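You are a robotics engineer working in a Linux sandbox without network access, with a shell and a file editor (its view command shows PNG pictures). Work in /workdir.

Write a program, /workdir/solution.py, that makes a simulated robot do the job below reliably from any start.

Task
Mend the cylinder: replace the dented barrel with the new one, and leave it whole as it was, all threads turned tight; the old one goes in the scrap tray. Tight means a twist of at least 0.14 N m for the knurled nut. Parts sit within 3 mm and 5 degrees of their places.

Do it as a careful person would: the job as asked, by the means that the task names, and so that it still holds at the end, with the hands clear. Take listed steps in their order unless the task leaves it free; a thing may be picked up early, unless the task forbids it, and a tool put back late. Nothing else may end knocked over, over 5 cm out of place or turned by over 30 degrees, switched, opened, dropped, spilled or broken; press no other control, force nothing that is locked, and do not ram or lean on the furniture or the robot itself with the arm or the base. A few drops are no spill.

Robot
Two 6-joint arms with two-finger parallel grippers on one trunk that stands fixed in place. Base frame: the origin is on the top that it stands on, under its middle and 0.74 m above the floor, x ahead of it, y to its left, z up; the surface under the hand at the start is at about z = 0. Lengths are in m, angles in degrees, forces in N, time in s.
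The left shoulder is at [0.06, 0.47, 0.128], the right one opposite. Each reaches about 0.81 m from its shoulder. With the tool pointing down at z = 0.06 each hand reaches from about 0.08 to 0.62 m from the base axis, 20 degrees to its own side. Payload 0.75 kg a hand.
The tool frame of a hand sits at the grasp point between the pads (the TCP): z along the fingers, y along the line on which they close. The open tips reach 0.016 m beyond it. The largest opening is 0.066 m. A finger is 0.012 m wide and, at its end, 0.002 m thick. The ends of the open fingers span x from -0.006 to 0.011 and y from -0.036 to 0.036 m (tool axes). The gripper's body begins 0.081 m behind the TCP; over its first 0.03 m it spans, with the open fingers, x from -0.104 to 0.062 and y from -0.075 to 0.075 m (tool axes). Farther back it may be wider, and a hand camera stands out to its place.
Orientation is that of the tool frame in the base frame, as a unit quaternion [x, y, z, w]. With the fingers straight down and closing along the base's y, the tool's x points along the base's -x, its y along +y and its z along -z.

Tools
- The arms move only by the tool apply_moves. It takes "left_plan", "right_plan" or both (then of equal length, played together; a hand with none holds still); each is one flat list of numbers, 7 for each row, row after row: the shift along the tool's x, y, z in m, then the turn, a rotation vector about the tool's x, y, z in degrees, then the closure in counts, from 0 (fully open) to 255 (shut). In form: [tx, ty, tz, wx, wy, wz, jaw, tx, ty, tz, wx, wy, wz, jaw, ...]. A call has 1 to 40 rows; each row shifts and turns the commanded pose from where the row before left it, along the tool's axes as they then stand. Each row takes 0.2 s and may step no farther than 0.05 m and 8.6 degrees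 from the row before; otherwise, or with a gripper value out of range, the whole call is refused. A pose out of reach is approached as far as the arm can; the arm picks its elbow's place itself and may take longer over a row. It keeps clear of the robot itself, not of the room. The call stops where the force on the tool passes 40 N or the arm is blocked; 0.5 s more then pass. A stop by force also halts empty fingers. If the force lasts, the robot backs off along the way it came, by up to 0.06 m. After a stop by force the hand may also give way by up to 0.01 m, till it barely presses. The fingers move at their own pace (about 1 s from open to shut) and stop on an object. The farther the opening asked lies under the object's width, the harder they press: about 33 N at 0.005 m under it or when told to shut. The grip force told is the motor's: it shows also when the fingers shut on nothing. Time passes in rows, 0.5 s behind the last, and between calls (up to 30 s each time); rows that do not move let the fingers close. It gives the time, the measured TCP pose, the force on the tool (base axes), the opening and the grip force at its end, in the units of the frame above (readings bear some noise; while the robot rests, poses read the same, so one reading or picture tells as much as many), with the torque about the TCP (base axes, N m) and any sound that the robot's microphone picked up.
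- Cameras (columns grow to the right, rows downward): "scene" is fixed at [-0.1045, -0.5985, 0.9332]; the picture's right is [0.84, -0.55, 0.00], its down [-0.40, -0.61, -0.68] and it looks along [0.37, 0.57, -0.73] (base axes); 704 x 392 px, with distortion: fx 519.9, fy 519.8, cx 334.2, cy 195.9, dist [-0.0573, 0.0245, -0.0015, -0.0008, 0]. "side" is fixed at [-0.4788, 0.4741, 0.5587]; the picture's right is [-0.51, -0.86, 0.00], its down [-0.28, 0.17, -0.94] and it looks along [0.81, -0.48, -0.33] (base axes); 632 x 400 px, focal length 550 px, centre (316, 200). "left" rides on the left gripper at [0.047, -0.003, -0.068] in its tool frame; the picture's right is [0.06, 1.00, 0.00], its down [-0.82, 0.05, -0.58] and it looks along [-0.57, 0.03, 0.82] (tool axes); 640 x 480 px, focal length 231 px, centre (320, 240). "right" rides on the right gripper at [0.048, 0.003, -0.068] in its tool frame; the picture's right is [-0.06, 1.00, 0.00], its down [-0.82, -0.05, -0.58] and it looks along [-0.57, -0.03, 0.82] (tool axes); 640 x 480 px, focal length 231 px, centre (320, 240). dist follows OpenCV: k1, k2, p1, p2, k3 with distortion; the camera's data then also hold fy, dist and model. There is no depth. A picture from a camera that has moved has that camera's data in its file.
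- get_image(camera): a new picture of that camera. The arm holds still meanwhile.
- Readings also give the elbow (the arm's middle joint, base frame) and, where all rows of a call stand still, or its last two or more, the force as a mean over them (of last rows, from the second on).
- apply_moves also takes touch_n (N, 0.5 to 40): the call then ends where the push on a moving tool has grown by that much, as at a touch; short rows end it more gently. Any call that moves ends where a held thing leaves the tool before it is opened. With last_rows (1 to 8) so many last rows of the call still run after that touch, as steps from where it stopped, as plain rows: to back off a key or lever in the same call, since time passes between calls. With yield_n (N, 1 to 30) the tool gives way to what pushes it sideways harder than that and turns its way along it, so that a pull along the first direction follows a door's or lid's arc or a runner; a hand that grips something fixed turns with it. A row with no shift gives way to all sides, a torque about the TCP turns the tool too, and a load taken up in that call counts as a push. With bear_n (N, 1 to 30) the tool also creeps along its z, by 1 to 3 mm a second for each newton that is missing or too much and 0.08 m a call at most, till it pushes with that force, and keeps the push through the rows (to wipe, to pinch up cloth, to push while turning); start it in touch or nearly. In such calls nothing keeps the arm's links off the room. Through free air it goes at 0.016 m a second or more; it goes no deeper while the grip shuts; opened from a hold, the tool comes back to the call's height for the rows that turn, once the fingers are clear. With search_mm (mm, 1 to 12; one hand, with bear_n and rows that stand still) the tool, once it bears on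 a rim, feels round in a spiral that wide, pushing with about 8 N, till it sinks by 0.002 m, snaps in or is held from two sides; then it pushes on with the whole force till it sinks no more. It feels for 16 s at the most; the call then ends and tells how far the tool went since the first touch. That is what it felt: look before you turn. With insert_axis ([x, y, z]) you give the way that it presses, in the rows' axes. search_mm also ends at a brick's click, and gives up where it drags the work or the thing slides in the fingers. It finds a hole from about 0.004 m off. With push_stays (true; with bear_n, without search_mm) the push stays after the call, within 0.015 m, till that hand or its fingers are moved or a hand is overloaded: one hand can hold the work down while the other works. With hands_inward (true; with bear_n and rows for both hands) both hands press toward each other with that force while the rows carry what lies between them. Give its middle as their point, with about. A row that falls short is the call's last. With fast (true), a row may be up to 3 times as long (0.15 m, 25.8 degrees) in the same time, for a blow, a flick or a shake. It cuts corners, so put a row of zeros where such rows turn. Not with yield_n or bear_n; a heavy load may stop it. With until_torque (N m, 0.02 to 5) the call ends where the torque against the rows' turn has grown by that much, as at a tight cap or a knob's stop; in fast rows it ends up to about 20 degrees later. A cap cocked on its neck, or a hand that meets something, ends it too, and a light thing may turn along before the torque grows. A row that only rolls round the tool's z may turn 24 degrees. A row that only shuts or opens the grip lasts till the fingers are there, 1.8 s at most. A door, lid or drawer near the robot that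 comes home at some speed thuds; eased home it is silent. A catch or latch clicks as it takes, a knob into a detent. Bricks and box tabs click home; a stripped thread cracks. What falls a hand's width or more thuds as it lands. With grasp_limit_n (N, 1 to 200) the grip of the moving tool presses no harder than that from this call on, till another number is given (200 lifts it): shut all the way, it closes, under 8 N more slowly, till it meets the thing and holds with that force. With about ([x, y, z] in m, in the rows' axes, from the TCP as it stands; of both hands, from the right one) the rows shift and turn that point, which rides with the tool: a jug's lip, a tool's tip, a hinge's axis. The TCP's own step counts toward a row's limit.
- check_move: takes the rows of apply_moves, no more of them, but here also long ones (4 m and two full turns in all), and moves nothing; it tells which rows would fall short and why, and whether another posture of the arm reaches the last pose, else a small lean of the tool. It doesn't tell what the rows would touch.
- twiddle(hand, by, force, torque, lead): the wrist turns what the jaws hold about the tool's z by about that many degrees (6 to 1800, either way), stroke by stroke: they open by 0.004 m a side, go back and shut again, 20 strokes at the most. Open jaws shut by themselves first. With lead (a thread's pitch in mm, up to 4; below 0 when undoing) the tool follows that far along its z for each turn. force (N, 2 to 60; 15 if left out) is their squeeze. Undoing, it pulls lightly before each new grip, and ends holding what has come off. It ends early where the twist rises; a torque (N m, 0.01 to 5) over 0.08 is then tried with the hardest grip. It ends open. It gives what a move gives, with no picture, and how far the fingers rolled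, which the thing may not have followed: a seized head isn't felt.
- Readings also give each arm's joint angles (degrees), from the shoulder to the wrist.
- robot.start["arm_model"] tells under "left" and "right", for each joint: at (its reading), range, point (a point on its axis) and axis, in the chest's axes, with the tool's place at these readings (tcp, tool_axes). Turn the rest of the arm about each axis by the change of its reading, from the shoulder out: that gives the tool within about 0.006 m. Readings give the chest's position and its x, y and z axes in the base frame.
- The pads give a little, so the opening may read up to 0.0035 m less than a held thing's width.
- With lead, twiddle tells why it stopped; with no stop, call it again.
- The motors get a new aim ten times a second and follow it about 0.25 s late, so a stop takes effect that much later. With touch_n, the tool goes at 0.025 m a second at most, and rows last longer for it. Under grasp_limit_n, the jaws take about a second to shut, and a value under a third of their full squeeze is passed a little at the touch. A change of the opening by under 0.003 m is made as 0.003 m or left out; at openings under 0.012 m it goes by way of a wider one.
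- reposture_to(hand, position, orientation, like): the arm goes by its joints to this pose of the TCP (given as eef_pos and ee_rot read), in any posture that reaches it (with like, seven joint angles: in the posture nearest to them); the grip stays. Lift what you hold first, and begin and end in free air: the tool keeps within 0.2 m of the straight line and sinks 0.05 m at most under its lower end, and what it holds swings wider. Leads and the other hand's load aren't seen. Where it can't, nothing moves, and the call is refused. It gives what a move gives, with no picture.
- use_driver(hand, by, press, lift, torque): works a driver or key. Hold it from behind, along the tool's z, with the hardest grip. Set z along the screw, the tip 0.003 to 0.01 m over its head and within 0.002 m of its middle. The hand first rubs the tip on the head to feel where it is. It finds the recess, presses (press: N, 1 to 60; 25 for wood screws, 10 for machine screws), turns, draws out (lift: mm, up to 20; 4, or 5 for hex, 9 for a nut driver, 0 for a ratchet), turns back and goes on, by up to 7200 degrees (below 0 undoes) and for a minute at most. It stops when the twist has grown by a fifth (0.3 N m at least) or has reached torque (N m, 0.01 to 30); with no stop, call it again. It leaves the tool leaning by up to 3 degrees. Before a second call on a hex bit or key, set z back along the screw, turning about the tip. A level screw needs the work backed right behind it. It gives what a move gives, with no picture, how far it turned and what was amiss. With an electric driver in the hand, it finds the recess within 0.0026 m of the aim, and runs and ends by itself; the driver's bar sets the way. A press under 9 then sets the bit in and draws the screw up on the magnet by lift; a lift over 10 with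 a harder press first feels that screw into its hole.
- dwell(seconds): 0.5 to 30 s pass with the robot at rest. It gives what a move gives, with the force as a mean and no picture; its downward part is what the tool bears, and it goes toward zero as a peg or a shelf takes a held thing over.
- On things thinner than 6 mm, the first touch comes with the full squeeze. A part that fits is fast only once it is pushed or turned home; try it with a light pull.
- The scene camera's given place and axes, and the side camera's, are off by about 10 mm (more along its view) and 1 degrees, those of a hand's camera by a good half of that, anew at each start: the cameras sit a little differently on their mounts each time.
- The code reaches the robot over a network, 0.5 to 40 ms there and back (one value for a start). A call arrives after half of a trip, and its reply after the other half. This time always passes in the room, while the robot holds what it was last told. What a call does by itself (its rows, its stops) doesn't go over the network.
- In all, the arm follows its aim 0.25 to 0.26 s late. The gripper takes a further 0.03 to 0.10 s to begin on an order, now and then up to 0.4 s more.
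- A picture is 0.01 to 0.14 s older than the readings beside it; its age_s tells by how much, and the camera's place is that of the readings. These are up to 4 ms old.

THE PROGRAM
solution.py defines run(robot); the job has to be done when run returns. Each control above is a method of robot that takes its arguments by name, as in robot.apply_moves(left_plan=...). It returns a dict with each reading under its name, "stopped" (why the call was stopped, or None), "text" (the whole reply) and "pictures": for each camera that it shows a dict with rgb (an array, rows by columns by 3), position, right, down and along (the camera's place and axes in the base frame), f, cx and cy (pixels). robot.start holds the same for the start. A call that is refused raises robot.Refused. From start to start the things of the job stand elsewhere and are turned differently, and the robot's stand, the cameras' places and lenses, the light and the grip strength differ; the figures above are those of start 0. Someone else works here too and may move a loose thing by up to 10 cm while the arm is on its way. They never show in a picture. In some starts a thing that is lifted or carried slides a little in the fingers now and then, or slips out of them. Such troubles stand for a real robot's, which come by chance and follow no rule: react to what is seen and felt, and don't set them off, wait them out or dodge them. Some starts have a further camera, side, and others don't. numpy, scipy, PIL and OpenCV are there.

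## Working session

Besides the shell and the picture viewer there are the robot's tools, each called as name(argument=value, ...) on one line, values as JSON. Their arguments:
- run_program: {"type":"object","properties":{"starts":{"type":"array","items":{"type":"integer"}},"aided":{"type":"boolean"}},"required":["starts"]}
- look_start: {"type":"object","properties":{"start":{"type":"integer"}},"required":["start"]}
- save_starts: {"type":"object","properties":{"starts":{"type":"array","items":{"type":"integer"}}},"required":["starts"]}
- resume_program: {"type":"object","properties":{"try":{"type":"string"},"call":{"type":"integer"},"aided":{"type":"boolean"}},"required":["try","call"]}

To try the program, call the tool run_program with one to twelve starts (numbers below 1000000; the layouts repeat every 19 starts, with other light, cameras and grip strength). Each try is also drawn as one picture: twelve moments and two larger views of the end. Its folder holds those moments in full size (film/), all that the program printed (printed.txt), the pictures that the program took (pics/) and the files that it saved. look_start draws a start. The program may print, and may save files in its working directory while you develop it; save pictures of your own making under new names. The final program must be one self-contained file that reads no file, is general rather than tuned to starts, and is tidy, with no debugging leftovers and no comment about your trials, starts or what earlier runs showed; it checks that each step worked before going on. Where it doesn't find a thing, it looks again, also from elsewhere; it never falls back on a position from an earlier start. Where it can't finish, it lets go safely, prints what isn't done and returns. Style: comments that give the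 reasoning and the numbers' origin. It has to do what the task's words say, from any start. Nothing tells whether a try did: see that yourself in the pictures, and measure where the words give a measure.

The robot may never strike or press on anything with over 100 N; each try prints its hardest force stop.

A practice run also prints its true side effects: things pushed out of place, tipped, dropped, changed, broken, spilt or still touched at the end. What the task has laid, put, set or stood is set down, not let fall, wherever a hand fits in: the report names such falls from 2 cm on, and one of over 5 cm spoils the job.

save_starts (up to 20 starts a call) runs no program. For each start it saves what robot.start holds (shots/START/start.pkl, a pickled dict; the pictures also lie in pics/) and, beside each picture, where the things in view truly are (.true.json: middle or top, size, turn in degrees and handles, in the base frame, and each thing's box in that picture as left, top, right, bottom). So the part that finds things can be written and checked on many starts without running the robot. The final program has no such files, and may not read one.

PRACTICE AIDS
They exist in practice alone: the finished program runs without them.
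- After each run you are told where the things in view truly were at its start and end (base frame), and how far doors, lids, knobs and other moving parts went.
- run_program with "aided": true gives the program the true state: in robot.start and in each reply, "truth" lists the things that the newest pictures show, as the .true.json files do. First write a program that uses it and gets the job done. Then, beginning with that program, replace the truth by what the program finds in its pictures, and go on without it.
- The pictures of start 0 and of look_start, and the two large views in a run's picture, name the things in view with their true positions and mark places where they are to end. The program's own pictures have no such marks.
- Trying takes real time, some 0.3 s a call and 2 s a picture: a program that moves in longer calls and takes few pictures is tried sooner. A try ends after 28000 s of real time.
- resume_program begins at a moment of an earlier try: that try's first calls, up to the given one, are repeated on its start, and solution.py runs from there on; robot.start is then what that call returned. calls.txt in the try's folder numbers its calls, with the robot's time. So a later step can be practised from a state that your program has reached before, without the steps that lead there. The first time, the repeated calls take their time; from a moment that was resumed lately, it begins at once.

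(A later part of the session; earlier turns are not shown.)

```bash
cd /workdir && cat src/p3*.py
```

```text
# ---------------------------------------------------------------- one arm

OPEN, SHUT = 0, 255
TIP = 16 * MM                                             # the fingertips lie this far beyond the TCP
FLIP = pose(axes=np.diag([-1.0, 1.0, -1.0]))              # fingers down, camera on the robot's side
SLACK = np.radians([0.13, 1.05, 0.42, 0.1, 0.27, 0.17])  # half the dead band of each joint, from step tests
SAG = np.radians([0.5, 2.0, 1.2, 0.6, 0.8, 0.6])         # the most that gravity and chance shift those bands
LOCAL_ERROR = spread_of(0.7, 0.15)                        # what joint offsets leave unexplained
WAIST = math.radians(76.5)                                # check_move: at 77 degrees the arm meets the trunk


class Trouble(Exception):
    """A step did not work out."""


class Missing(Trouble):
    """A part does not show where it should."""

    def __init__(self, part, view):
        super().__init__(f"the {part.name} is not where it was")
        self.views = [view]


class Hand:
    """An arm with its camera. Poses are the hand's true ones, as far as the pictures have shown them.

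    The motors' readings are off by a shifted base, an offset in each joint and a small rest that changes from
    place to place; a Kalman filter learns all three from pictures of the cylinder.
    """

    def __init__(self, robot, name):
        self.robot, self.name = robot, name
        start = robot.start
        model = start["arm_model"][name]
        chest = pose(start["chest position"], np.array(start["chest axes"]).T)
        self.live = [k for k, (low, high) in enumerate(model["range"]) if high > low]
        self.limits = np.radians(np.array(model["range"])[self.live])
        self.limits[0, 1] = WAIST
        self.rest = np.radians(np.array(model["at"])[self.live])
        self.axes = np.array(model["axis"])[self.live] @ chest[:3, :3].T
        self.axes /= np.linalg.norm(self.axes, axis=1, keepdims=True)
        self.pivots = move(chest, np.array(model["point"])[self.live])
        self.rest_pose = chest @ pose(model["tcp"], Rotation.from_matrix(np.array(model["tool_axes"]).T).as_matrix())
        self.arm_length = norm(self.pivots[2] - self.pivots[1]) + norm(self.pivots[4] - self.pivots[2])
        self.hand_length = norm(self.rest_pose[:3, 3] - self.pivots[4])
        self.side = np.sign(self.pivots[1, 1])
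        self.sense = np.sign(self.axes[5] @ self.rest_pose[:3, 2])
        self.given_mount = inv(self.rest_pose) @ Picture(start["pictures"][name]).given
        self.mount = self.wood = self.softness = None
        self.part = self.hold = self.grasp = None            # what it holds, that part's pose in it, and how it took it
        self.axis = -UP                                      # the way that the fingers point while they turn a nut
        self.errors = np.zeros(18)
        self.doubt = linalg.block_diag(spread_of([25, 25, 6], [0.3, 0.3, 3]), np.eye(6) * math.radians(2.5) ** 2, LOCAL_ERROR)
        self.q, self.jaw, self.reply = self.rest.copy(), OPEN, start
        self.gap = start[name + "_finger_gap"]
        self.aim, self.middle = self.rest.copy(), np.zeros(6)

    # -- kinematics

    def forward(self, q):
        """The pose that the motors would read, and its Jacobian."""
        T, J = np.eye(4), np.zeros((6, 6))
        for k in range(6):
            J[:3, k], J[3:, k] = move(T, self.pivots[k]), T[:3, :3] @ self.axes[k]
            R = rot(self.axes[k] * (q[k] - self.rest[k]))
            T = T @ pose(self.pivots[k] - R @ self.pivots[k], R)
        T = T @ self.rest_pose
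        J[:3] = np.cross(J[3:].T, T[:3, 3] - J[:3].T).T
        return T, J

    def inverse(self, T, q, limits):
        """Joint angles near q for a pose, and by how much they miss it (m; a degree counts as 0.5 mm)."""
        q, weight = q.copy(), np.array([1, 1, 1, 0.03, 0.03, 0.03])
        for _ in range(40):
            F, J = self.forward(q)
            miss = weight * np.r_[T[:3, 3] - F[:3, 3], rotvec(T[:3, :3] @ F[:3, :3].T)]
            J = J * weight[:, None]
            # A joint that is at its end and would go farther is left out.
            for _ in range(2):
                step = np.linalg.solve(J.T @ J + 1e-7 * np.eye(6), J.T @ miss)
                J[:, np.where(step > 0, q >= limits[:, 1], q <= limits[:, 0])] = 0
            q = np.clip(q + step * min(1.0, 0.4 / max(abs(step).max(), 1e-9)), *limits.T)
            if abs(step).max() < 1e-5:
                break
        return q, norm(miss)

    def tool_at(self, q, errors):
        return twist(errors[:6]) @ self.forward(q + errors[6:12])[0] @ twist(errors[12:])

    @property
    def tool(self):
        return self.tool_at(self.q, self.errors)

    @property
    def base(self):
        """The robot's base frame on the map."""
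        return shift(*self.errors[:2]) @ spin(math.degrees(self.errors[5]))

    @property
    def shoulder(self):
        return move(self.base, self.pivots[1])

    @property
    def camera(self):
        return self.tool @ self.mount

    @property
    def held(self):
        return self.tool @ self.hold

    def joints_for(self, T, near):
        e = self.errors
        q, miss = self.inverse(inv(twist(e[:6])) @ T @ inv(twist(e[12:])), near + e[6:12], self.limits + e[6:12, None])
        return q - e[6:12], miss

    def waist_for(self, wrists):
        """What the first joint reads with the wrist at these places, taken from the shoulder."""
        x, y = np.moveaxis(wrists[..., :2] @ self.base[:2, :2], -1, 0)
        return np.arctan2(-self.side * y, x) - self.errors[6]

    def slope(self):
        """How the tool's pose, in its own axes, changes with each of the 18 errors."""
        back = inv(self.tool)
        return np.array([untwist(back @ self.tool_at(self.q, self.errors + d)) for d in 1e-5 * np.eye(18)]).T / 1e-5

    # -- readings

    def read(self, reply):
        """Take the joint angles from a reply, refined by its TCP position, which has more digits."""
        self.reply, self.gap = reply, reply[self.name + "_finger_gap"]
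        q = np.radians(np.array(reply[self.name + "_joint angles"])[self.live])
        F, J = self.forward(q)
        turn = Rotation.from_quat(reply[self.name + "_ee_rot"]).as_matrix()
        weight = 1 / np.array([0.12 * MM] * 3 + [0.0008] * 3)
        miss = np.r_[reply[self.name + "_eef_pos"] - F[:3, 3], rotvec(turn @ F[:3, :3].T)]
        q = q + np.linalg.lstsq(np.r_[J * weight[:, None], np.eye(6) / 0.0007], np.r_[miss * weight, np.zeros(6)], rcond=None)[0]
        # The local error fades with the way travelled (over about 0.1 m), and every move adds a little doubt about it.
        keep = math.exp(-norm((q - self.q) * [4, 4, 4, 2, 2, 0.7]))
        fade = np.r_[np.ones(12), np.full(6, keep)]
        self.errors, self.doubt = self.errors * fade, self.doubt * np.outer(fade, fade)
        self.doubt[12:, 12:] += (1.03 - keep ** 2) * LOCAL_ERROR
        self.q = q

    def picture(self):
        """A new picture, in which the fingers are marked as hiding what lies behind them."""
        pic = Picture(self.robot.get_image(camera=self.name)["pictures"][self.name])
        if self.mount is None:
            self.mount, self.wood = self.find_mount(pic), wood_tint(pic)
            self.softness = self.find_softness(pic)
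        pic.sharpen(self.softness)
        mask = np.zeros(pic.free.shape, np.uint8)
        for side in (-1, 1):
            outline = (FINGER_OUTLINE + [0, self.gap / 2, 0]) * [1, side, 1]
            cv2.fillPoly(mask, [np.rint(pic.project(move(inv(self.mount), outline))).astype(np.int32)], 1)
        pic.free = cv2.dilate(mask, np.ones((7, 7), np.uint8)) == 0
        return pic

    def find_mount(self, pic):
        """Where the camera truly sits on the hand, from the dark outline of the open fingers."""
        fingers, back = finger_shape(self.gap), inv(self.given_mount)
        points, ways = fingers.points[::2], fingers.ways[::2]
        flesh = np.outer(np.sign(points[:, 1]), [0, self.gap / 2 + 8 * MM, 0]) + [4 * MM, 0, -5 * MM]
        pixels, inward = in_picture(pic, self.given_mount, points, ways)
        inward *= np.sign((inward * (pic.project(move(back, flesh)) - pixels)).sum(1, keepdims=True))
        grey = cv2.GaussianBlur(np.log(pic.image.mean(2) + 20), (0, 0), 1.5)
        best = np.zeros(3)
        for span, step in ((18, 2), (2.8, 0.7)):
            axis = np.arange(-span, span + 1e-9, step) * MM
            grid = best + np.stack(np.meshgrid(axis, axis, axis), -1).reshape(-1, 3)
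            pixels = pic.project(move(back, points - grid[:, None]))
            dark, light = [ndimage.map_coordinates(grey, np.moveaxis(pixels + d * inward, -1, 0)[::-1], order=0, mode="nearest")
                           for d in (2.5 * step, -2.5 * step)]
            best = grid[np.clip(light - dark, -0.5, 0.5).sum(1).argmax()]
        camera = pose(best) @ self.given_mount
        M, _ = fit_pose(lambda M: (move(M, fingers.points), fingers.ways @ M[:3, :3].T), pic, camera, camera,
                        spread_of(4, 1), [4, 3, 3, 2, 2, 1.5, 1, 1, 0.8, 0.8])
        if support(pic, camera, [(fingers, M)])[0] < 0.6:
            raise Trouble(f"the {self.name} camera does not show the fingers clearly")
        return inv(M) @ camera

    def find_softness(self, pic):
        """How much sharpening brings this camera's edges to the contrast of a crisp one's, which are 0.7 pixels wide."""
        fingers = finger_shape(self.gap)
        slopes = pic.contrast(*in_picture(pic, self.mount, fingers.points, fingers.ways), 5)[1]
        width = np.median(0.5 * slopes.sum(1) / slopes.max(1)) / math.sqrt(2 * math.pi)
        return float(np.clip(3 * (width - 0.7), 0, 2))

    def locate(self, pic, things, hiding=()):
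        """Correct the hand's pose from a picture of things that stand fixed. Returns whether they were recognised."""
        tool, camera, slope = self.tool, self.camera, self.slope()
        dice, best = np.random.default_rng(0), (0.0, None)
        for attempt in range(6):
            wide = slope @ self.doubt @ slope.T + (spread_of(1.5, 0.4) if attempt else spread_of(0.2, 0.05))
            guess = tool @ twist(dice.multivariate_normal(np.zeros(6), wide) * (attempt > 1)) @ inv(tool)
            points, ways = visible_edges(pic, camera, moved(guess, things), hiding)
            if len(points) < 80:
                continue
            # Three standard deviations of the picture's shift, for things 0.15 m away.
            reach = 3 * pic.f * math.sqrt(np.trace(wide[3:, 3:]) / 3 + np.trace(wide[:3, :3]) / 3 / 0.15 ** 2)
            if reach > 5:
                guess = best_shift(pic, camera, points, ways, min(round(reach), 40)) @ guess
            M, _ = fit_pose(lambda M: visible_edges(pic, camera, moved(M @ guess, things), hiding), pic, camera, tool,
                            4 * wide, [3, 3, 2, 2, 1.5, 1.5, 1, 1] if reach > 5 else [2, 1.5, 1.5, 1, 1])
            best = max(best, (support(pic, camera, moved(M @ guess, things), hiding)[0], M @ guess), key=first)
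            if best[0] > 0.75:
                break
        self.score = best[0]
        if best[0] > 0.66:
            self.correct(pic, things, hiding, best[1])
        return best[0] > 0.66

    def correct(self, pic, things, hiding, motion):
        """The filter's update, for things that appear moved by about `motion` from their true places."""
        tool, camera, slope, before = self.tool, self.camera, self.slope(), self.errors
        M, noise = fit_pose(lambda M: visible_edges(pic, camera, moved(M @ motion, things), hiding), pic, camera, tool,
                            spread_of(10, 3), [1, 0.8, 0.8])
        seen = inv(M @ motion) @ tool
        gain = self.doubt @ slope.T @ np.linalg.inv(slope @ self.doubt @ slope.T + noise + spread_of(0.05, 0.02))
        # Large corrections are not linear, so the update is repeated about its own result.
        for _ in range(3):
            self.errors = before + gain @ (untwist(inv(self.tool) @ seen) + slope @ (self.errors - before))
        self.doubt = self.doubt - gain @ slope @ self.doubt
        self.doubt = (self.doubt + self.doubt.T) / 2

    # -- moving

    def anchor(self):
        """Rows count from a commanded pose that is never told. This sets it outright, to where the arm rests."""
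        self.aim = np.clip(self.q + self.middle, *self.limits.T)
        T, like = self.forward(self.aim)[0], np.zeros(7)
        like[self.live] = np.degrees(self.aim)
        try:
            self.read(self.robot.reposture_to(hand=self.name, position=T[:3, 3].tolist(), like=like.tolist(),
                                              orientation=Rotation.from_matrix(T[:3, :3]).as_quat().tolist()))
        except self.robot.Refused as refusal:
            raise Trouble(f"the {self.name} arm is stuck: {refusal}") from refusal

    def call(self, rows, aim, **options):
        """Play rows that end at this aim. Returns whether a rise in torque ended them; any other stop is trouble."""
        try:
            reply = self.robot.apply_moves(**{self.name + "_plan": [float(x) for row in rows for x in row]}, **options)
        except self.robot.Refused as refusal:
            raise Trouble(f"a move was refused: {refusal}") from refusal
        self.read(reply)
        stopped = reply["stopped"]
        self.aim = self.q.copy() if stopped else aim
        if stopped and "torque grew" in stopped:
            return True
        if stopped or "out of reach" in reply["text"]:
            self.anchor()
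            raise Trouble(stopped or f"the {self.name} arm fell short")
        return False

    def follow(self, path):
        """Go through these joint angles, one row each, leading every joint by its dead band.

        A joint that is to stay is aimed near the middle of its band, as it would creep at the edge.
        """
        aims, q, travel = [self.aim], self.q, np.zeros(6)
        lead = 0.3 * np.clip(self.aim - q - self.middle, -SLACK, SLACK)
        for goal in path:
            step = goal - q
            lead = np.where(abs(step) > 3e-4, np.sign(step) * SLACK, lead)
            travel = np.where(step * travel >= 0, travel + step, step)
            q, aim = goal, np.clip(goal + self.middle + lead, self.limits[:, 0] + 0.003, self.limits[:, 1] + 0.002)
            d = untwist(inv(self.forward(aims[-1])[0]) @ self.forward(aim)[0])
            count = math.ceil(max(norm(d[:3]) / 0.04, norm(d[3:]) / math.radians(8), 1e-6))
            aims += list(np.linspace(aims[-1], aim, count + 1)[1:])
        for begin in range(0, len(aims) - 1, 39):
            part = aims[begin:begin + 40]
            poses = [self.forward(aim)[0] for aim in part]
            steps = [untwist(inv(a) @ b) for a, b in zip(poses, poses[1:])] + [np.zeros(6)]
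            self.call([[*d[:3], *np.degrees(d[3:]), self.jaw] for d in steps], part[-1])
        # What a driven joint falls short by is partly chance and partly the band's middle, which moves with gravity.
        self.middle = self.middle + np.select([abs(travel) > 0.03, abs(travel) > 3e-4], [0.7, 0.35]) * (q - self.q)
        lag = self.aim - self.q
        self.middle = np.clip(np.clip(self.middle, lag - 1.1 * SLACK - 0.002, lag + 1.1 * SLACK + 0.002), -SAG, SAG)

    def line_to(self, T, step):
        """Poses along the straight line from here to T, where a turn about the fingers goes the way the wrist allows."""
        last, miss = self.joints_for(T, self.guess_joints(T))
        if miss > 3 * MM:
            raise Trouble(f"the {self.name} hand cannot reach {np.round(T[:3, 3], 3)}")
        here, turn = self.tool[:3, 3], abs(last - self.q)
        count = 1 + math.ceil(max(norm(T[:3, 3] - here) / step, (turn[0] + turn[5]) / math.radians(7), turn[3:5].sum() / math.radians(5), 1e-6))
        tools = np.array([self.tool_at(q, self.errors) for q in np.linspace(self.q, last, count)])
        tools[:, :3, 3] = np.linspace(here, T[:3, 3], count)
        return tools

    def guess_joints(self, T):
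        """A first guess for the inverse kinematics: elbow up, waist towards T, wrist roll within its range."""
        q = np.radians([0, 5, 85, 0, 90, 0])
        for joint in (0, 5):
            F, J = self.forward(q)
            have, want = (F[:2, 3] - self.pivots[1, :2], T[:2, 3] - self.shoulder[:2]) if joint == 0 else (F[:2, 1], T[:2, 1])
            q[joint] = math.atan2(have[0] * want[1] - have[1] * want[0], have @ want) * np.sign(J[5, joint])
        return q

    def go_through(self, tools):
        path = [self.q]
        for T in tools:
            path.append(self.joints_for(T, path[-1])[0])
        self.follow(path[1:])

    def go(self, T, step=0.025):
        self.go_through(self.line_to(T, step)[1:])

    def feel_to(self, T, stride):
        """Go straight up or down to T in short legs, and stop where something is in the way. Returns how far short that was.

        The force reading is mostly friction. But the arm is soft, so it falls short where it is blocked, and pushes with
        only some newtons for each millimetre of that. In free air it falls short by up to half a degree of the shoulder.
        """
        way = T[2, 3] - self.tool[2, 3]
        blocked, middle = math.radians(0.7) * abs(self.forward(self.q)[1][2, 1]), self.middle

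        def short():
            return (T[2, 3] - self.tool[2, 3]) * np.sign(way)

        for left in np.r_[np.linspace(abs(way), 0, 1 + math.ceil(abs(way) / stride))[1:], -1.5 * MM]:
            if short() > 2 * MM or left >= 0:
                self.go(shift(z=-left * np.sign(way)) @ T, 0.004)
                if short() - left > blocked:
                    self.middle = middle
                    break
        return max(short(), 0.0)

    def raised(self, T, height):
        """The pose from which the shoulder alone lowers the hand by this much, to T."""
        q = self.joints_for(T, self.q)[0]
        q[1] += height / self.forward(q)[1][2, 1]
        return self.tool_at(q, self.errors)

    def dip(self, depth):
        """Lower the hand by the shoulder alone. All other joints stick, so it keeps to its line within 0.2 mm or so."""
        self.follow([self.q - np.eye(6)[1] * depth / self.forward(self.q)[1][2, 1]])

    def settle(self, T, within=0.5 * MM, along=1.5 * MM, degrees=0.8, point=np.eye(4), tries=12):
        """Trim the pose till `point` (a pose in the hand) is where T would bring it. Returns whether it got there.

        Each move ends some tenths of a millimetre off by chance, and the more so the more the big joints take part.
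        """
        allowed = np.r_[within, within, along, np.radians([degrees, degrees, degrees])]
        for attempt in range(tries + 1):
            def miss(q):
                return untwist(inv(T @ point) @ self.tool_at(q, self.errors) @ point) / allowed

            now = miss(self.q)
            if max(norm(now[:2]), abs(now[2]), norm(now[3:5]), abs(now[5])) < 1:
                return True
            slope = np.array([miss(self.q + d) - now for d in 1e-5 * np.eye(6)]).T / 1e-5
            for joints in ([0, 4], [0, 3, 4, 5], [0, 2, 3, 4, 5], [0, 1, 2, 3, 4, 5]):
                step = np.zeros(6)
                step[joints] = -np.linalg.lstsq(slope[:, joints], now, rcond=None)[0]
                if abs(now + slope @ step).max() < 0.6:
                    break
            if attempt < tries:
                self.follow([np.clip(self.q + step * min(1.0, 0.02 / abs(step).max()), *self.limits.T)])
        return False

    @property
    def grips(self):
        """The pads give, so the opening reads up to 3.5 mm short."""
        return self.jaw == SHUT and max(self.grasp.width - 4 * MM, 0.5 * MM) < self.gap < self.grasp.width + 2.5 * MM

    @property
    def ajar(self):
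        """The jaw's value that frees the part: 243 counts span the full opening of 66 mm."""
        return OPEN if self.grasp is None else float(243 * (1 - self.grasp.opening / 0.066))

    def set_jaw(self, jaw):
        self.jaw = jaw
        self.call([[0] * 6 + [jaw]] * 2, self.aim)

    @property
    def roll(self):
        """The last joint's aim in degrees; it grows clockwise as seen from behind the hand, as when doing up a nut."""
        return self.sense * math.degrees(self.aim[5])

    def roll_to(self, roll, jaw, step=23.9, **options):
        """Set the fingers, then turn the last joint alone. Returns whether a rise in torque ended that."""
        turn = roll - self.roll
        count = max(1, min(37, math.ceil(abs(turn) / step)))
        rows = [[0] * 6 + [jaw]] * (jaw != self.jaw) + [[0] * 5 + [turn / count, jaw]] * count + [[0] * 6 + [jaw]] * 2
        self.jaw = jaw
        return self.call(rows, np.r_[self.aim[:5], self.sense * math.radians(roll)], **options)

    @property
    def torque(self):
        """The torque that the hand puts on what it holds, about the fingers' axis; positive when doing up."""
        return -float(self.forward(self.q)[0][:3, 2] @ self.reply[self.name + "_moment"])
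```

```bash
cd /workdir && cat src/p4*.py src/p5*.py
```

```text
# ---------------------------------------------------------------- the bench as a map

CELL = 0.005
CELLS = np.stack(np.meshgrid(np.arange(-0.25, 0.75, CELL), np.arange(-0.75, 0.75, CELL), indexing="ij"), -1)


def cell_of(points):
    index = np.rint((np.asarray(points)[..., :2] - CELLS[0, 0]) / CELL).astype(int)
    return tuple(np.moveaxis(np.clip(index, 0, np.array(CELLS.shape[:2]) - 1), -1, 0))


def footprint(T, half_x, half_y):
    """Each cell's distance from a rectangle; negative inside it."""
    beyond = abs((CELLS - T[:2, 3]) @ spin(heading(T))[:2, :2]) - (half_x, half_y)
    return np.linalg.norm(np.maximum(beyond, 0), axis=2) + np.minimum(beyond.max(2), 0)


def grow(grid, radius):
    size = 2 * round(radius / CELL) + 1
    return cv2.dilate(grid.astype(np.float32), cv2.getStructuringElement(cv2.MORPH_ELLIPSE, (size, size)))


def tint(colours):
    """Colour without brightness, as a complex number: its angle is the hue and its size the saturation."""
    r, g, b = np.moveaxis(np.log(colours + 4), -1, 0)
    return r - (g + b) / 2 + 0.866j * (g - b)


def wood_tint(pic):
    """Most of what lies above the fingers in a hand's picture is bench."""
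    tints = tint(pic.image[:pic.height * 2 // 5:2, ::2]).ravel()
    warm = tints[(abs(tints) > 0.15) & (abs(np.angle(tints) - 0.63) < 0.35)]
    return complex(np.median(warm.real), np.median(warm.imag))


def hues(colours, wood):
    """Which colours are wood, paint or metal. They are judged against the wood, as the cameras differ in saturation."""
    ratio = tint(colours) / wood
    strength, hue, lit = abs(ratio), np.degrees(np.angle(ratio)), colours.max(-1) > 40

    def near(angle, width):
        return lit & (abs(wrap(hue - angle)) < width)

    # Brass is a little yellower and much deeper than the wood; where it glares it is paler but yellower still.
    brass = near(24, 21) & (strength > 0.55) & (strength + hue / 18 > 1.7)
    return {"wood": (abs(ratio - 1.12) < 0.45) & (colours[..., 1] > 55) & ~brass, "brass": brass,
            "red": near(-36, 16) & (strength > 1.2), "blue": near(185, 35) & (strength > 0.5)}


class View:
    """A hand's picture with the camera's pose, and what the hand holds in front of it."""

    def __init__(self, hand, pic):
        self.pic, self.camera, self.wood = pic, hand.camera, hand.wood
        self.hiding = [(hand.part.shape, hand.held)] if hand.part else []

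    def hues_at(self, points):
        local = move(inv(self.camera), points)
        pixels = self.pic.project(local)
        seen = self.pic.shows(pixels) & (local[..., 2] > 0.01)
        for shape, T in self.hiding:
            seen[seen] = ~shape.hides(move(inv(T), self.camera[:3, 3]), move(inv(T), points[seen]))
        return {"seen": seen, **{name: found & seen for name, found in hues(self.pic.colours(pixels), self.wood).items()}}

    def level(self, z):
        """The colours of the map's cells at this height. Slanting views are left out, as they err too much."""
        near = np.linalg.norm(CELLS - self.camera[:2, 3], axis=2) < 1.5 * self.camera[2, 3]
        found = self.hues_at(np.dstack([CELLS, np.full(CELLS.shape[:2], z)]))
        return {name: cells & near for name, cells in found.items()}


def find_patch(views, colour, z, outside):
    """Where a flat pattern covers most of this colour and least wood: the share of it in that colour, and its pose.

    `outside(xy)` is the distance from the pattern in its own axes.
    """
    levels = [view.level(z) for view in views]
    wood, paint = (sum(level[name].astype(np.float32) for level in levels) for name in ("wood", colour))
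    evidence = ((paint - wood) / np.maximum(paint + wood, 1)).astype(np.float32)
    span = np.arange(-24, 25) * CELL
    around, best = np.stack(np.meshgrid(span, span, indexing="ij"), -1), (0.0, None)
    for yaw in range(-90, 90, 3):
        inside = np.clip(0.5 - outside(around @ spin(yaw)[:2, :2]) / CELL, 0, 1).astype(np.float32)
        score = cv2.filter2D(evidence, -1, inside / inside.sum(), borderType=cv2.BORDER_CONSTANT)
        if score.max() > best[0]:
            best = (float(score.max()), shift(*CELLS.reshape(-1, 2)[score.argmax()]) @ spin(yaw))
    return best


def outside_nuts(xy):
    return np.linalg.norm(abs(xy) - 23 * MM, axis=-1) - 10.8 * MM


def outside_tray(xy):
    return (abs(xy) - TRAY_HALF).max(-1)


def recognise(view):
    """Find the whole cylinder with a hand whose tilt is not yet known.

    The four brass heads give the top; a search through the tilts then lays the rest onto the picture.
    Returns the fit's quality and the cylinder's pose as this hand sees it.
    """
    pic, camera, top = view.pic, view.camera, shift(z=(NUT_SEAT + 20) * MM)
    things = Bench(np.eye(4)).landmarks()
    share, heads = find_patch([view], "brass", top[2, 3], outside_nuts)
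    best = (0.0, None)
    if share < 0.25:
        return best

    def fitted(T, low, spread):
        def edges_at(M):
            points, ways = visible_edges(pic, camera, moved(M @ T, things))
            high = move(inv(M @ T), points)[:, 2] > low
            return points[high], ways[high]

        return fit_pose(edges_at, pic, camera, T @ top, spread, [4, 3, 3, 2, 2, 1.5, 1.5, 1, 1, 0.8])[0] @ T

    for quarter in (0, 90):
        rough = fitted(heads @ spin(quarter), (NUT_SEAT - 1) * MM, spread_of(15, 4))
        points, ways = visible_edges(pic, inv(rough) @ camera, things)
        tilts = np.arange(-8, 8.1, 0.7)
        poses = rough @ top @ grid_of([0], [0], [-4 * MM, 0, 4 * MM], tilts, tilts, [-2, 0, 2]) @ inv(top)
        low = points[:, 2] < COVER_SEAT * MM
        if low.sum() > 30:
            for T in poses[np.argsort(-scan(pic, camera, points[low], ways[low], poses, 2))[:8]]:
                T = fitted(T, -1, spread_of(10, 3))
                best = max(best, (support(pic, camera, moved(T, things))[0], T), key=first)
    return best
# ---------------------------------------------------------------- what stands where

TALL = 70 * MM   # the tallest loose thing is a barrel


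class Grasp:
    """The tool's pose in a part's frame, the width held, how far the fingers open, and how little the grasp is liked."""

    def __init__(self, T, width, opening, price=0.0):
        self.pose, self.width, self.opening, self.price = T, width, opening, price
        self.by_wall = width < 10 * MM


def tipped(degrees):
    """A turn of the hand about the line on which its fingers close."""
    return pose(axes=rot([0, math.radians(degrees), 0]))


class Part:
    """A loose part. Sizes in mm: `grip` is the TCP's height over its seating face, `foot` what sticks out below that."""

    def __init__(self, name, shape, seat, width, height, grip, opening=66, foot=0, square=False, play=0):
        self.name, self.shape, self.seat, self.square = name, shape, seat, square
        self.width, self.height, self.grip, self.opening, self.foot, self.play = np.array([width, height, grip, opening, foot, play]) * MM
        self.radius = self.width / (math.sqrt(2) if square else 2)
        self.pose, self.mounted, self.turn = seat, True, 0.0

    def grasps(self, mounted):
        """From above, or tilted to reach farther or past the cylinder; a nut is turned with as little tilt as can be.

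        A barrel that stands in a tight corner can be taken by its wall, which gives the hand 25 mm more room.
        """
        on_thread = mounted and self.play
        for tilt in range(-12, 13) if on_thread else (0, 6, -6, 10, -10, 15, -15, 25, -25, 35, -35, 45, -45):
            yield Grasp(shift(z=self.grip) @ FLIP @ tipped(tilt), self.width, self.opening, abs(tilt) / (3 if on_thread else 12))
            for side in (-25, 25) if self.height == TALL and abs(tilt) <= 15 else ():
                yield Grasp(shift(y=side * MM, z=71 * MM) @ FLIP @ tipped(tilt), 3.5 * MM, 16 * MM, 2 + abs(tilt) / 12)

    @property
    def rise(self):
        return self.pose[2, 3] - self.seat[2, 3]

    @property
    def seated(self):
        return self.mounted and self.rise < 2 * MM

    def way_out(self, T, mounted):
        """How far the part has to rise from T to be over the rods, or over any loose thing."""
        return (ROD_TOP * MM if mounted else TALL) + 15 * MM + self.foot - T[2, 3]

    def seen_at(self, T):
        """Take a pose from a picture. On the cylinder only the height is in doubt, as the rods guide every part."""
        off = inv(self.seat) @ T
        self.mounted = norm(off[:2, 3]) < 3 * MM and -3 * MM < off[2, 3] < self.play + 3 * MM and lean(T) < 5
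        self.pose = self.seat @ shift(z=max(off[2, 3], 0)) if self.mounted else pose(T[:3, 3]) @ spin(heading(T))


class Tray:
    def __init__(self, colour, rim):
        self.colour, self.rim, self.floor, self.pose = colour, rim * MM, 4 * MM, None
        self.shape = Shape().outline(*(TRAY_HALF / MM - 1.5), rim, 24)

    def find(self, views):
        """Look for the tray by its colour, then lay its rim onto the picture that shows it best."""
        share, T = find_patch(views, self.colour, self.rim / 2, outside_tray)
        if share > 0.5:
            score, fitted = max((self.fit(view, T) for view in views), key=first)
            self.pose = fitted if score > 0.6 else T

    def fit(self, view, T):
        score, T = fit_thing(view.pic, view.camera, self.shape, T, spread_of([6, 6, 0.5], [0.1, 0.1, 4]), view.hiding)
        return score, shift(*T[:2, 3]) @ spin(heading(T))

    def confirm(self, view):
        """Whether the tray is still in its place: none of what shows of its floor may be wood."""
        level, inside = view.level(self.floor), footprint(self.pose, *TRAY_HALF) < -0.01
        paint, wood = level[self.colour][inside].sum(), level["wood"][inside].sum()
        score, T = self.fit(view, self.pose)
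        if wood > 0.1 * paint:
            return False
        if score > 0.6:
            self.pose = T
        return True

    def covers(self, T, margin=0.0):
        return outside_tray(move(inv(self.pose), T[:3, 3])[:2]) < -margin


class Bench:
    """The cylinder with its parts, the trays, and a map of what the hands must keep clear of."""

    def __init__(self, stand):
        self.stand, self.origin = stand, np.eye(4)
        self.old, self.new = [Part(name, shape, stand @ shift(z=BARREL_SEAT * MM), 52.2, 70, 60, opening=63)
                              for name, shape in (("dented barrel", OLD_BARREL), ("new barrel", NEW_BARREL))]
        self.new.pose, self.new.mounted = None, False
        self.cover = Part("end cover", COVER, stand @ shift(z=COVER_SEAT * MM), 60, 22, 15, foot=5, square=True)
        self.nuts = [Part(f"nut {k + 1}", NUT, stand @ shift(x * MM, y * MM, NUT_SEAT * MM), 21.7, 20, 19, opening=31, play=THREAD)
                     for k, (x, y) in enumerate(CORNERS)]
        self.parts = [self.old, self.new, self.cover] + self.nuts
        self.scrap_tray, self.parts_tray = Tray("red", 35), Tray("blue", 16)
        self.bare = np.zeros(CELLS.shape[:2], bool)
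        self.lifted = None

    def standing(self):
        return [part for part in self.parts if part.pose is not None and part is not self.lifted]

    def trays(self):
        return [tray for tray in (self.scrap_tray, self.parts_tray) if tray.pose is not None]

    def landmarks(self):
        return [(STAND, self.stand)] + [(part.shape, part.seat) for part in self.standing() if part.seated]

    def can_take(self, part):
        """Whether the part's seat is there and not taken by another part."""
        barrels = [barrel for barrel in (self.old, self.new) if barrel.mounted and barrel is not part]
        return self.cover.mounted if part.play else bool(barrels) == (part is self.cover)

    def note(self, views):
        """Mark as bare the one big patch of wood; knots and specks of paint in it don't count, nor brown print beside it."""
        levels = [view.level(0) for view in views]
        votes = sum(ndimage.binary_opening(ndimage.binary_closing(level["wood"]), np.ones((5, 5))).astype(int) for level in levels)
        # Near the cylinder one view is enough, as most are blocked by it. Elsewhere white card can pass for wood in one.
        needed = np.where(footprint(self.stand, 0, 0) < 0.13, 0, 0.4 * sum(level["seen"].astype(int) for level in levels))
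        wood = self.bare | (votes > needed) | (footprint(self.stand, 0.05, 0.075) < 0.02)
        for tray in self.trays():
            wood |= footprint(tray.pose, *TRAY_HALF) < 0.02
        patches = ndimage.label(wood)[0]
        self.bare = ~ndimage.binary_opening(patches != patches[cell_of(self.stand[:3, 3])], np.ones((7, 7)), border_value=1)

    def skyline(self, without=None):
        """The height of what stands on each cell.

        What was never seen bare is taken to rise as steeply and as high as the leaflet, the tallest thing about.
        """
        heights = np.minimum(1.8 * CELL * ndimage.distance_transform_edt(~self.bare), 0.275)
        mast = self.origin @ shift(x=-0.14)   # the mast leans back from the robot's middle
        blocks = [(footprint(self.stand, 0.05, 0.075) < 0, 0.013), (footprint(self.stand, 0.04, 0.043) < 0, 0.046),
                  (footprint(self.stand, 0.03, 0.03) < 0, BARREL_SEAT * MM), (footprint(self.stand, 0.026, 0.026) < 0, ROD_TOP * MM),
                  (footprint(self.origin, 0, 0) < 0.05, 0.08), (footprint(mast, 0.12, 0) < 0.03, 0.6)]
        blocks += [(abs(footprint(tray.pose, *TRAY_HALF) + 0.002) < 0.004, tray.rim) for tray in self.trays()]
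        blocks += [(footprint(part.pose, 0, 0) < part.radius, part.pose[2, 3] + part.height)
                   for part in self.standing() if part is not without]
        for cells, top in blocks:
            heights = np.maximum(heights, cells * top)
        return heights

    def on_floor(self, part, T):
        """The part's pose when it stands on the bench or in a tray at T."""
        z = max([0.0] + [tray.floor for tray in self.trays() if tray.covers(T)])
        return shift(*T[:2, 3], z + part.foot) @ spin(heading(T))

    def sight(self, view, part, T, around=0):
        """How well a view shows the part upright near T, and its pose there. It may be so many mm farther off."""
        others = [(STAND, self.stand)] + [(other.shape, other.pose) for other in self.standing() if other is not part] + view.hiding
        spread = spread_of([4, 4, 1.5], [0.5, 0.5, 5 if part.square else 0.01])
        best = fit_thing(view.pic, view.camera, part.shape, T, spread, others)
        points, ways = visible_edges(view.pic, inv(T) @ view.camera, [(part.shape, np.eye(4))], moved(inv(T), others))
        if around and best[0] < 0.8 and len(points) > 20:
            shifts = np.arange(-around, around + 0.1, 1.0) * MM
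            poses = T @ grid_of(shifts, shifts, [0], [0], [0], range(-12, 13, 3) if part.square else [0])
            for T in poses[np.argsort(-scan(view.pic, view.camera, points, ways, poses, 2))[:3]]:
                best = max(best, fit_thing(view.pic, view.camera, part.shape, T, spread, others), key=first)
        return best

    def search(self, views, part):
        """Look for a part that stands anywhere on the bench. Returns how well the views show it, and its pose."""
        taken = (footprint(self.stand, 0.05, 0.075) < 0) | (grow(self.bare, 0.03) == 0)
        for other in self.standing():
            if other is not part:
                taken |= footprint(other.pose, 0, 0) < other.width / 2
        turns = [spin(yaw) for yaw in (range(-45, 45, 10) if part.square else [0])]
        turns = np.array(turns) if part.pose is None else spin(heading(part.pose)) @ np.array(turns)
        top = part.shape.points[:, 2] > part.height - 3 * MM
        points, ways = part.shape.points[top][::2], part.shape.ways[top][::2]
        best = (0.0, None)
        for view in views:
            pic = view.pic
            pixels = np.stack(np.meshgrid(np.arange(0, pic.width, 3), np.arange(0, pic.height, 3)), -1).reshape(-1, 2)
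            xy = pic.on_level(view.camera, pixels[pic.shows(pixels)], part.foot + part.height)[:, :2]
            xy = xy[(np.linalg.norm(xy - view.camera[:2, 3], axis=1) < 1.3 * view.camera[2, 3]) & ~taken[cell_of(xy)]]
            poses = np.repeat(turns[None], len(xy), 0)
            poses[:, :, :2, 3], poses[:, :, 2, 3] = xy[:, None], part.foot
            poses = poses.reshape(-1, 4, 4)
            scores = scan(pic, view.camera, points, ways, poses, 2)
            for _ in range(4):
                T = poses[scores.argmax()]
                scores[np.linalg.norm(poses[:, :2, 3] - T[:2, 3], axis=1) < part.radius] = 0
                T = self.sight(view, part, self.on_floor(part, T))[1]
                fits = sorted((self.sight(other, part, T) for other in views), key=first)[-2:]
                best = max(best, (sum(map(first, fits)) / len(fits), self.on_floor(part, fits[-1][1])), key=first)
        return best
```

```bash
cd /workdir && cat src/p6*.py src/p2*.py src/p0*.py
```

```text
# ---------------------------------------------------------------- choosing grasps, spots and routes

TURNS = np.arange(0, 360, 3)
SPINS = np.array([spin(turn) for turn in TURNS])
MARGINS = {0: math.inf, 5: 4.0, 10: 3.0, 20: 1.0, 30: 0.3}   # what it costs to come nearer than so many mm to anything

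# The gripper from the front is a cross (data sheet and pictures of it), here as boxes between two corners: the rail,
# the bar and wrist behind it, the camera on one side and a spare housing on the other.
BOXES = np.array([[(-22, -75, -110), (22, 75, -72)], [(-35, -39, -230), (35, 39, -85)],
                  [(35, -15, -125), (66, 15, -54)], [(-104, -22, -125), (-35, 22, -81)]]) * MM


def lattice(xs, ys, zs):
    return np.array([(x, y, z) for x in xs for y in ys for z in zs])


def box_points(low, high):
    """Points over a box's front, and down its four long edges."""
    xs, ys, zs = [np.linspace(a, b, 1 + math.ceil((b - a) / 0.016)) for a, b in zip(low, high)]
    return np.r_[lattice(xs, ys, zs[-1:]), lattice(xs[[0, -1]], ys[[0, -1]], zs[:-1:2])]


BODY = np.concatenate([box_points(*box) for box in BOXES])
FINGER = np.r_[lattice((-2, 8), (0, 2), [16]), lattice((-8, 12), (0, 9), [0]), lattice((-14, 15), (2, 16), [-17]),
               lattice((-21, 0, 22), (4, 19), [-30]), lattice((-27, -9, 9, 27), (6, 21), [-43])] * MM
ROD_POINTS = lattice((-23, 23), (-23, 23), range(BARREL_SEAT, ROD_TOP + 1, 20)) * MM


def hand_points(gap):
    finger = FINGER + [0, gap / 2, 0]
    return np.r_[finger, finger * [1, -1, 1], BODY]


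def carried(tools, points):
    return points @ tools[:, :3, :3].transpose(0, 2, 1) + tools[:, None, :3, 3]


def padded(skyline, mm):
    heights = grow(skyline, mm * MM)
    return heights + (heights > 0.005) * min(mm, 15) * MM


def headroom(skyline, points):
    """How far each set of points could sink before one of them meets the skyline."""
    return (points[..., 2] - skyline[cell_of(points)]).min(1)


def wrist_from_shoulder(hand, tools):
    return tools[:, :3, 3] - hand.hand_length * tools[:, :3, 2] - hand.shoulder


def wrist_bend(hand, tools, wrist):
    """The sine of the angle by which the fingers point below the forearm. Upper arm and forearm are about equally long."""
    out = np.linalg.norm(wrist[:, :2], axis=1)
    slant = np.arctan2(wrist[:, 2], out) - np.arccos(np.minimum(np.linalg.norm(wrist, axis=1) / hand.arm_length, 1))
    return (tools[:, :2, 2] * wrist[:, :2]).sum(1) / out * np.sin(slant) - tools[:, 2, 2] * np.cos(slant)


class Planner:
    """Plans for one part on the bench as it now stands. A grasp is the tool's pose in the part's frame."""

    def __init__(self, bench, part=None):
        self.bench, self.part = bench, part
        self.skyline = bench.skyline(without=part)
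        # The map is too coarse for grasps close beside the rods, so their distance is reckoned apart.
        no_rods = np.where(self.skyline == ROD_TOP * MM, BARREL_SEAT * MM, self.skyline)
        self.padded = {mm: padded(no_rods, mm) for mm in MARGINS}

    def costs(self, hand, T, mounted, grasp):
        """How awkward each of TURNS is for holding the part at T and lifting it clear."""
        part = self.part
        tools = T @ SPINS @ grasp.pose
        wrist = wrist_from_shoulder(hand, tools)
        slack = hand.arm_length - np.linalg.norm(wrist + part.way_out(T, mounted) * UP, axis=1)
        roll = abs(wrap(np.degrees(np.arctan2(tools[:, 1, 1], tools[:, 0, 1]) - np.arctan2(wrist[:, 1], wrist[:, 0])) - 90))
        # Where the hand comes into line with the forearm, the wrist's joints have to whirl round.
        bend = wrist_bend(hand, tools, wrist)
        cost = np.maximum(0.05 - slack, 0) / 0.015 + roll / 150 + 6 * np.maximum(0.45 - bend, 0)
        fit = (slack > 0.012) & (roll < 158) & (bend > 0.2) & (np.linalg.norm(wrist[:, :2], axis=1) > 0.16)
        fit &= hand.waist_for(wrist) < WAIST - math.radians(0.3 if mounted and part.play else 0.8)
        if part.square or mounted and not part.play:
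            fit &= (TURNS % 90 == 0) & (not grasp.by_wall)
        cost[~fit], tools = math.inf, tools[fit]
        # Squared up to the cylinder, the fingers pass between the rods more closely than the map can tell.
        points = carried(tools, BODY if mounted else hand_points(grasp.opening))
        cost[fit] += np.where(points[:, -len(BODY):, 2].min(1) < 0.015, math.inf, 0)
        for mm, price in MARGINS.items():
            cost[fit] += np.where(headroom(self.padded[mm], points) < 0, price, 0)
        rods = ((move(self.bench.stand, ROD_POINTS) - tools[:, None, :3, 3]) @ tools[:, :3, :3])[:, :, None]
        gap = np.linalg.norm(np.maximum(np.maximum(BOXES[:, 0] - rods, rods - BOXES[:, 1]), 0), axis=3).min((1, 2)) - 3 * MM
        cost[fit] += np.where(gap < 2.5 * MM, math.inf, np.maximum(0.04 / np.maximum(gap, MM) - 1.3, 0))
        return cost

    def placing(self, hand, grasp, turn, goals):
        """The cost and the pose of the best way to put the part at one of the goals; the cover keeps its turn."""
        best = (math.inf, None)
        for rank, goal in enumerate(goals):
            if 0.04 * rank < best[0]:
                cost = self.costs(hand, goal, goal is self.part.seat, grasp) + 0.04 * rank
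                k = turn // 3 if self.part.square else cost.argmin()
                best = min(best, (cost[k], goal @ SPINS[k]), key=first)
        return best

    def takings(self, hands, T, mounted):
        """The ways to take the part from T as (cost, hand, turn, grasp), the best first."""
        ways = []
        for rank, hand in enumerate(hands):
            for grasp in self.part.grasps(mounted):
                cost = self.costs(hand, T, mounted, grasp) + grasp.price + rank
                ways += [(cost[k], hand, TURNS[k], grasp) for k in np.argsort(cost)[:4 if self.part.square else 1] if cost[k] < math.inf]
        return sorted(ways, key=first)

    def best_of(self, ways, goals):
        """The way of taking that is cheapest together with putting the part at one of the goals."""
        best = (math.inf, None, None, None)
        for cost, hand, turn, grasp in ways:
            if cost < best[0]:
                best = min(best, (cost + self.placing(hand, grasp, turn, goals)[0], hand, turn, grasp), key=first)
        return best

    def spots(self, hands, near, count, spacing):
        """Places where the part can stand with room for the fingers, those nearest to `near` first; nuts go into the parts tray."""
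        bench, part = self.bench, self.part
        free = CELL * ndimage.distance_transform_edt(self.skyline < 0.005) > part.radius + 0.026
        free &= CELL * ndimage.distance_transform_edt(self.skyline < 0.1) > 0.085
        free &= np.any([(abs(footprint(pose(hand.shoulder), 0, 0) - 0.36) < 0.17)
                        & (hand.waist_for(CELLS - hand.shoulder[:2]) < WAIST - math.radians(2)) for hand in hands], axis=0)
        free &= footprint(bench.scrap_tray.pose, *TRAY_HALF) > 0
        spots, distance = [], footprint(near, 0, 0)
        if part.play and bench.parts_tray.pose is not None:
            slots = [bench.parts_tray.pose @ shift(1.35 * x * MM, 1.2 * y * MM) for x, y in CORNERS]
            spots = [bench.on_floor(part, T) for T in slots if free[cell_of(T[:3, 3])]]
            if spots:
                return spots
        while free.any() and len(spots) < count:
            T = shift(*CELLS.reshape(-1, 2)[np.where(free, distance, math.inf).argmin()]) @ spin(heading(part.seat))
            spots.append(bench.on_floor(part, T))
            free &= footprint(T, 0, 0) > spacing
        return spots

    def transfer(self, hands, goals):
        """The hand, turn and grasp for the next leg, and that leg's goals: a stop on the way, if no one grasp serves both ends."""
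        part = self.part
        ways = self.takings(hands, part.pose, part.mounted)
        best = (*self.best_of(ways, goals), goals)
        for rank, stop in enumerate(self.spots(hands, part.pose, 80, 0.03) if best[0] > 6 else []):
            cost, *leg = self.best_of(ways, [stop])
            cost += 1 + 0.03 * rank
            if cost + 0.5 < best[0]:
                best = min(best, (cost + self.best_of(self.takings(hands, stop, False), goals[:3])[0], *leg, [stop]), key=first)
        if best[1] is None:
            raise Trouble(f"no hand can move the {part.name} from where it is")
        return best[1:]

    def route(self, hand, T):
        """Tool poses from over the hand's place to over T, high enough to clear everything yet within reach."""
        points = hand_points(hand.gap)
        if hand.part:
            foot = Shape().circle(0, 0, -hand.part.foot / MM, hand.part.radius / MM, 16).points
            points = np.r_[points, move(hand.hold, foot)]
        # Any loose thing may have been moved into the way.
        skyline = np.maximum(padded(self.skyline, 20), TALL + 10 * MM)
        straight = hand.line_to(T, 0.02)
        share = np.linspace(0, 1, len(straight))
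        inward = hand.shoulder[:2] - straight[:, :2, 3].mean(0)
        for bow in (0, 0.04, 0.08, 0.12, 0.16):
            tools = straight.copy()
            tools[:, :2, 3] += np.outer(4 * bow * share * (1 - share), inward / norm(inward))
            z, wrist = tools[:, 2, 3], wrist_from_shoulder(hand, tools)
            lowest = ndimage.maximum_filter1d(z - headroom(skyline, carried(tools, points)), 3)
            highest = z - wrist[:, 2] + np.sqrt(np.maximum((hand.arm_length - 0.004) ** 2 - (wrist[:, :2] ** 2).sum(1), 0))
            if (lowest < np.minimum(highest, 0.36)).all():
                tools[:, 2, 3] = np.maximum(np.minimum(np.maximum(z, lowest.max()), highest - 0.03), lowest)
                return tools
        raise Trouble(f"the {hand.name} hand has no clear way to {np.round(T[:3, 3], 3)}")
# ---------------------------------------------------------------- the cylinder's parts
# Sizes in mm, measured in close-up pictures. Each part has its origin in the middle of its seating face.

CORNERS = [(-23, -23), (23, 23), (-23, 23), (23, -23)]   # tie rods, in crosswise order
BARREL_SEAT, PISTON_TOP, COVER_SEAT, NUT_SEAT, ROD_TOP = 70, 105, 140, 160, 170
THREAD = 6                                              # a nut is free this far above its seat; the pitch is 1 mm
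TRAY_HALF = np.array([85, 75]) * MM


def stand_shape():
    s = Shape().outline(49.8, 74.8, 7, 22).outline(50, 75, 0.5, 22).box(50, 75, 0, 7.5)
    s.outline(39.7, 43, 45.4, 12).box(40, 43, 8, 45.6).outline(30, 30, 46, 10).box(30, 30, 46, BARREL_SEAT)
    for x, y in CORNERS:
        s.circle(math.copysign(34, x), math.copysign(61, y), 12.7, 6.5, 12)
        s.drum(x, y, 2.9, BARREL_SEAT, 156, 10).drum(x, y, 3.05, 156, 168.7, 4).circle(x, y, ROD_TOP + 0.2, 2, 8)
    return s.circle(0, 0, PISTON_TOP, 20.25, 30).drum(0, 0, 23.1, BARREL_SEAT, 101, 4)


def cover_shape():
    s = Shape().outline(29.9, 29.9, 0, 14).outline(29.9, 29.9, 20, 14).box(30, 30, 0, 20)
    for x, y in CORNERS:
        s.circle(x, y, 20, 3.9, 12)
    return s.circle(0, 0, 22, 7.9, 20).circle(0, 0, 22, 4.4, 14)


def barrel_shape():
    return (Shape().circle(0, 0, 70, 26.1, 48).circle(0, 0, 70, 23.7, 48).circle(0, 0, 0, 26.1, 30).circle(0, 0, 0, 23.7, 30)
            .drum(0, 0, 26.2, 0, 70, 10, hollow=True))


STAND, COVER, NEW_BARREL = stand_shape(), cover_shape(), barrel_shape()
OLD_BARREL = barrel_shape().circle(0, 0, 10.8, 26.6, 30).circle(0, 0, 28.4, 26.6, 30)   # with its red band
NUT = (Shape().circle(0, 0, 20, 10.83, 28).circle(0, 0, 20, 3.15, 12).circle(0, 0, 8, 10.83, 24)
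       .drum(0, 0, 10.83, 8, 20, 3).drum(0, 0, 6.45, 0, 8, 2))


def finger_shape(gap):
    """The fingers' three straight outline edges in the tool frame."""
    s = Shape()
    for side in (-1, 1):
        for a, b, count in (((8.36, 2.21, 15), (14.35, 15.35, -15), 24), ((8, 0.13, 16.2), (-0.3, 0, 15.8), 8),
                            ((-1.65, 0, 15), (-24.66, 6.39, -48), 36)):
            s.line(*[(x, side * (y + gap / 2 / MM), z) for x, y, z in (a, b)], count)
    return s


FINGER_OUTLINE = np.array([(8.4, 0, 16), (8.4, 2.2, 16), (15, 16, -17), (27.5, 25, -45), (27.5, 48, -45), (0, 48, -62),
                           (-27, 7, -56), (-1.6, 0, 16)]) * MM
import math

import cv2
import numpy as np
from scipy import linalg, ndimage
from scipy.spatial.transform import Rotation

MM = 0.001
UP = np.array([0.0, 0.0, 1.0])


# ---------------------------------------------------------------- poses

def rot(vec):
    return cv2.Rodrigues(np.asarray(vec, float))[0]


def rotvec(matrix):
    return Rotation.from_matrix(matrix).as_rotvec()


def pose(position=(0, 0, 0), axes=None):
    T = np.eye(4)
    T[:3, 3] = position
    if axes is not None:
        T[:3, :3] = axes
    return T


def spin(degrees):
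    return pose(axes=rot(UP * math.radians(degrees)))


def shift(x=0.0, y=0.0, z=0.0):
    return pose((x, y, z))


def inv(T):
    return pose(-T[:3, :3].T @ T[:3, 3], T[:3, :3].T)


def move(T, points):
    return np.asarray(points, float) @ T[:3, :3].T + T[:3, 3]


def twist(d):
    """Six numbers (shift, rotation vector) as a pose."""
    return pose(d[:3], rot(d[3:]))


def untwist(T):
    return np.r_[T[:3, 3], rotvec(T[:3, :3])]


def wrap(degrees, period=360.0):
    return (degrees + period / 2) % period - period / 2


def heading(T):
    return math.degrees(math.atan2(T[1, 0], T[0, 0]))


def lean(T):
    """Degrees between a pose's z axis and the vertical, either way up."""
    return math.degrees(math.acos(min(1.0, abs(T[2, 2]))))


def norm(v):
    return float(np.linalg.norm(v))


def first(pair):
    return pair[0]
```

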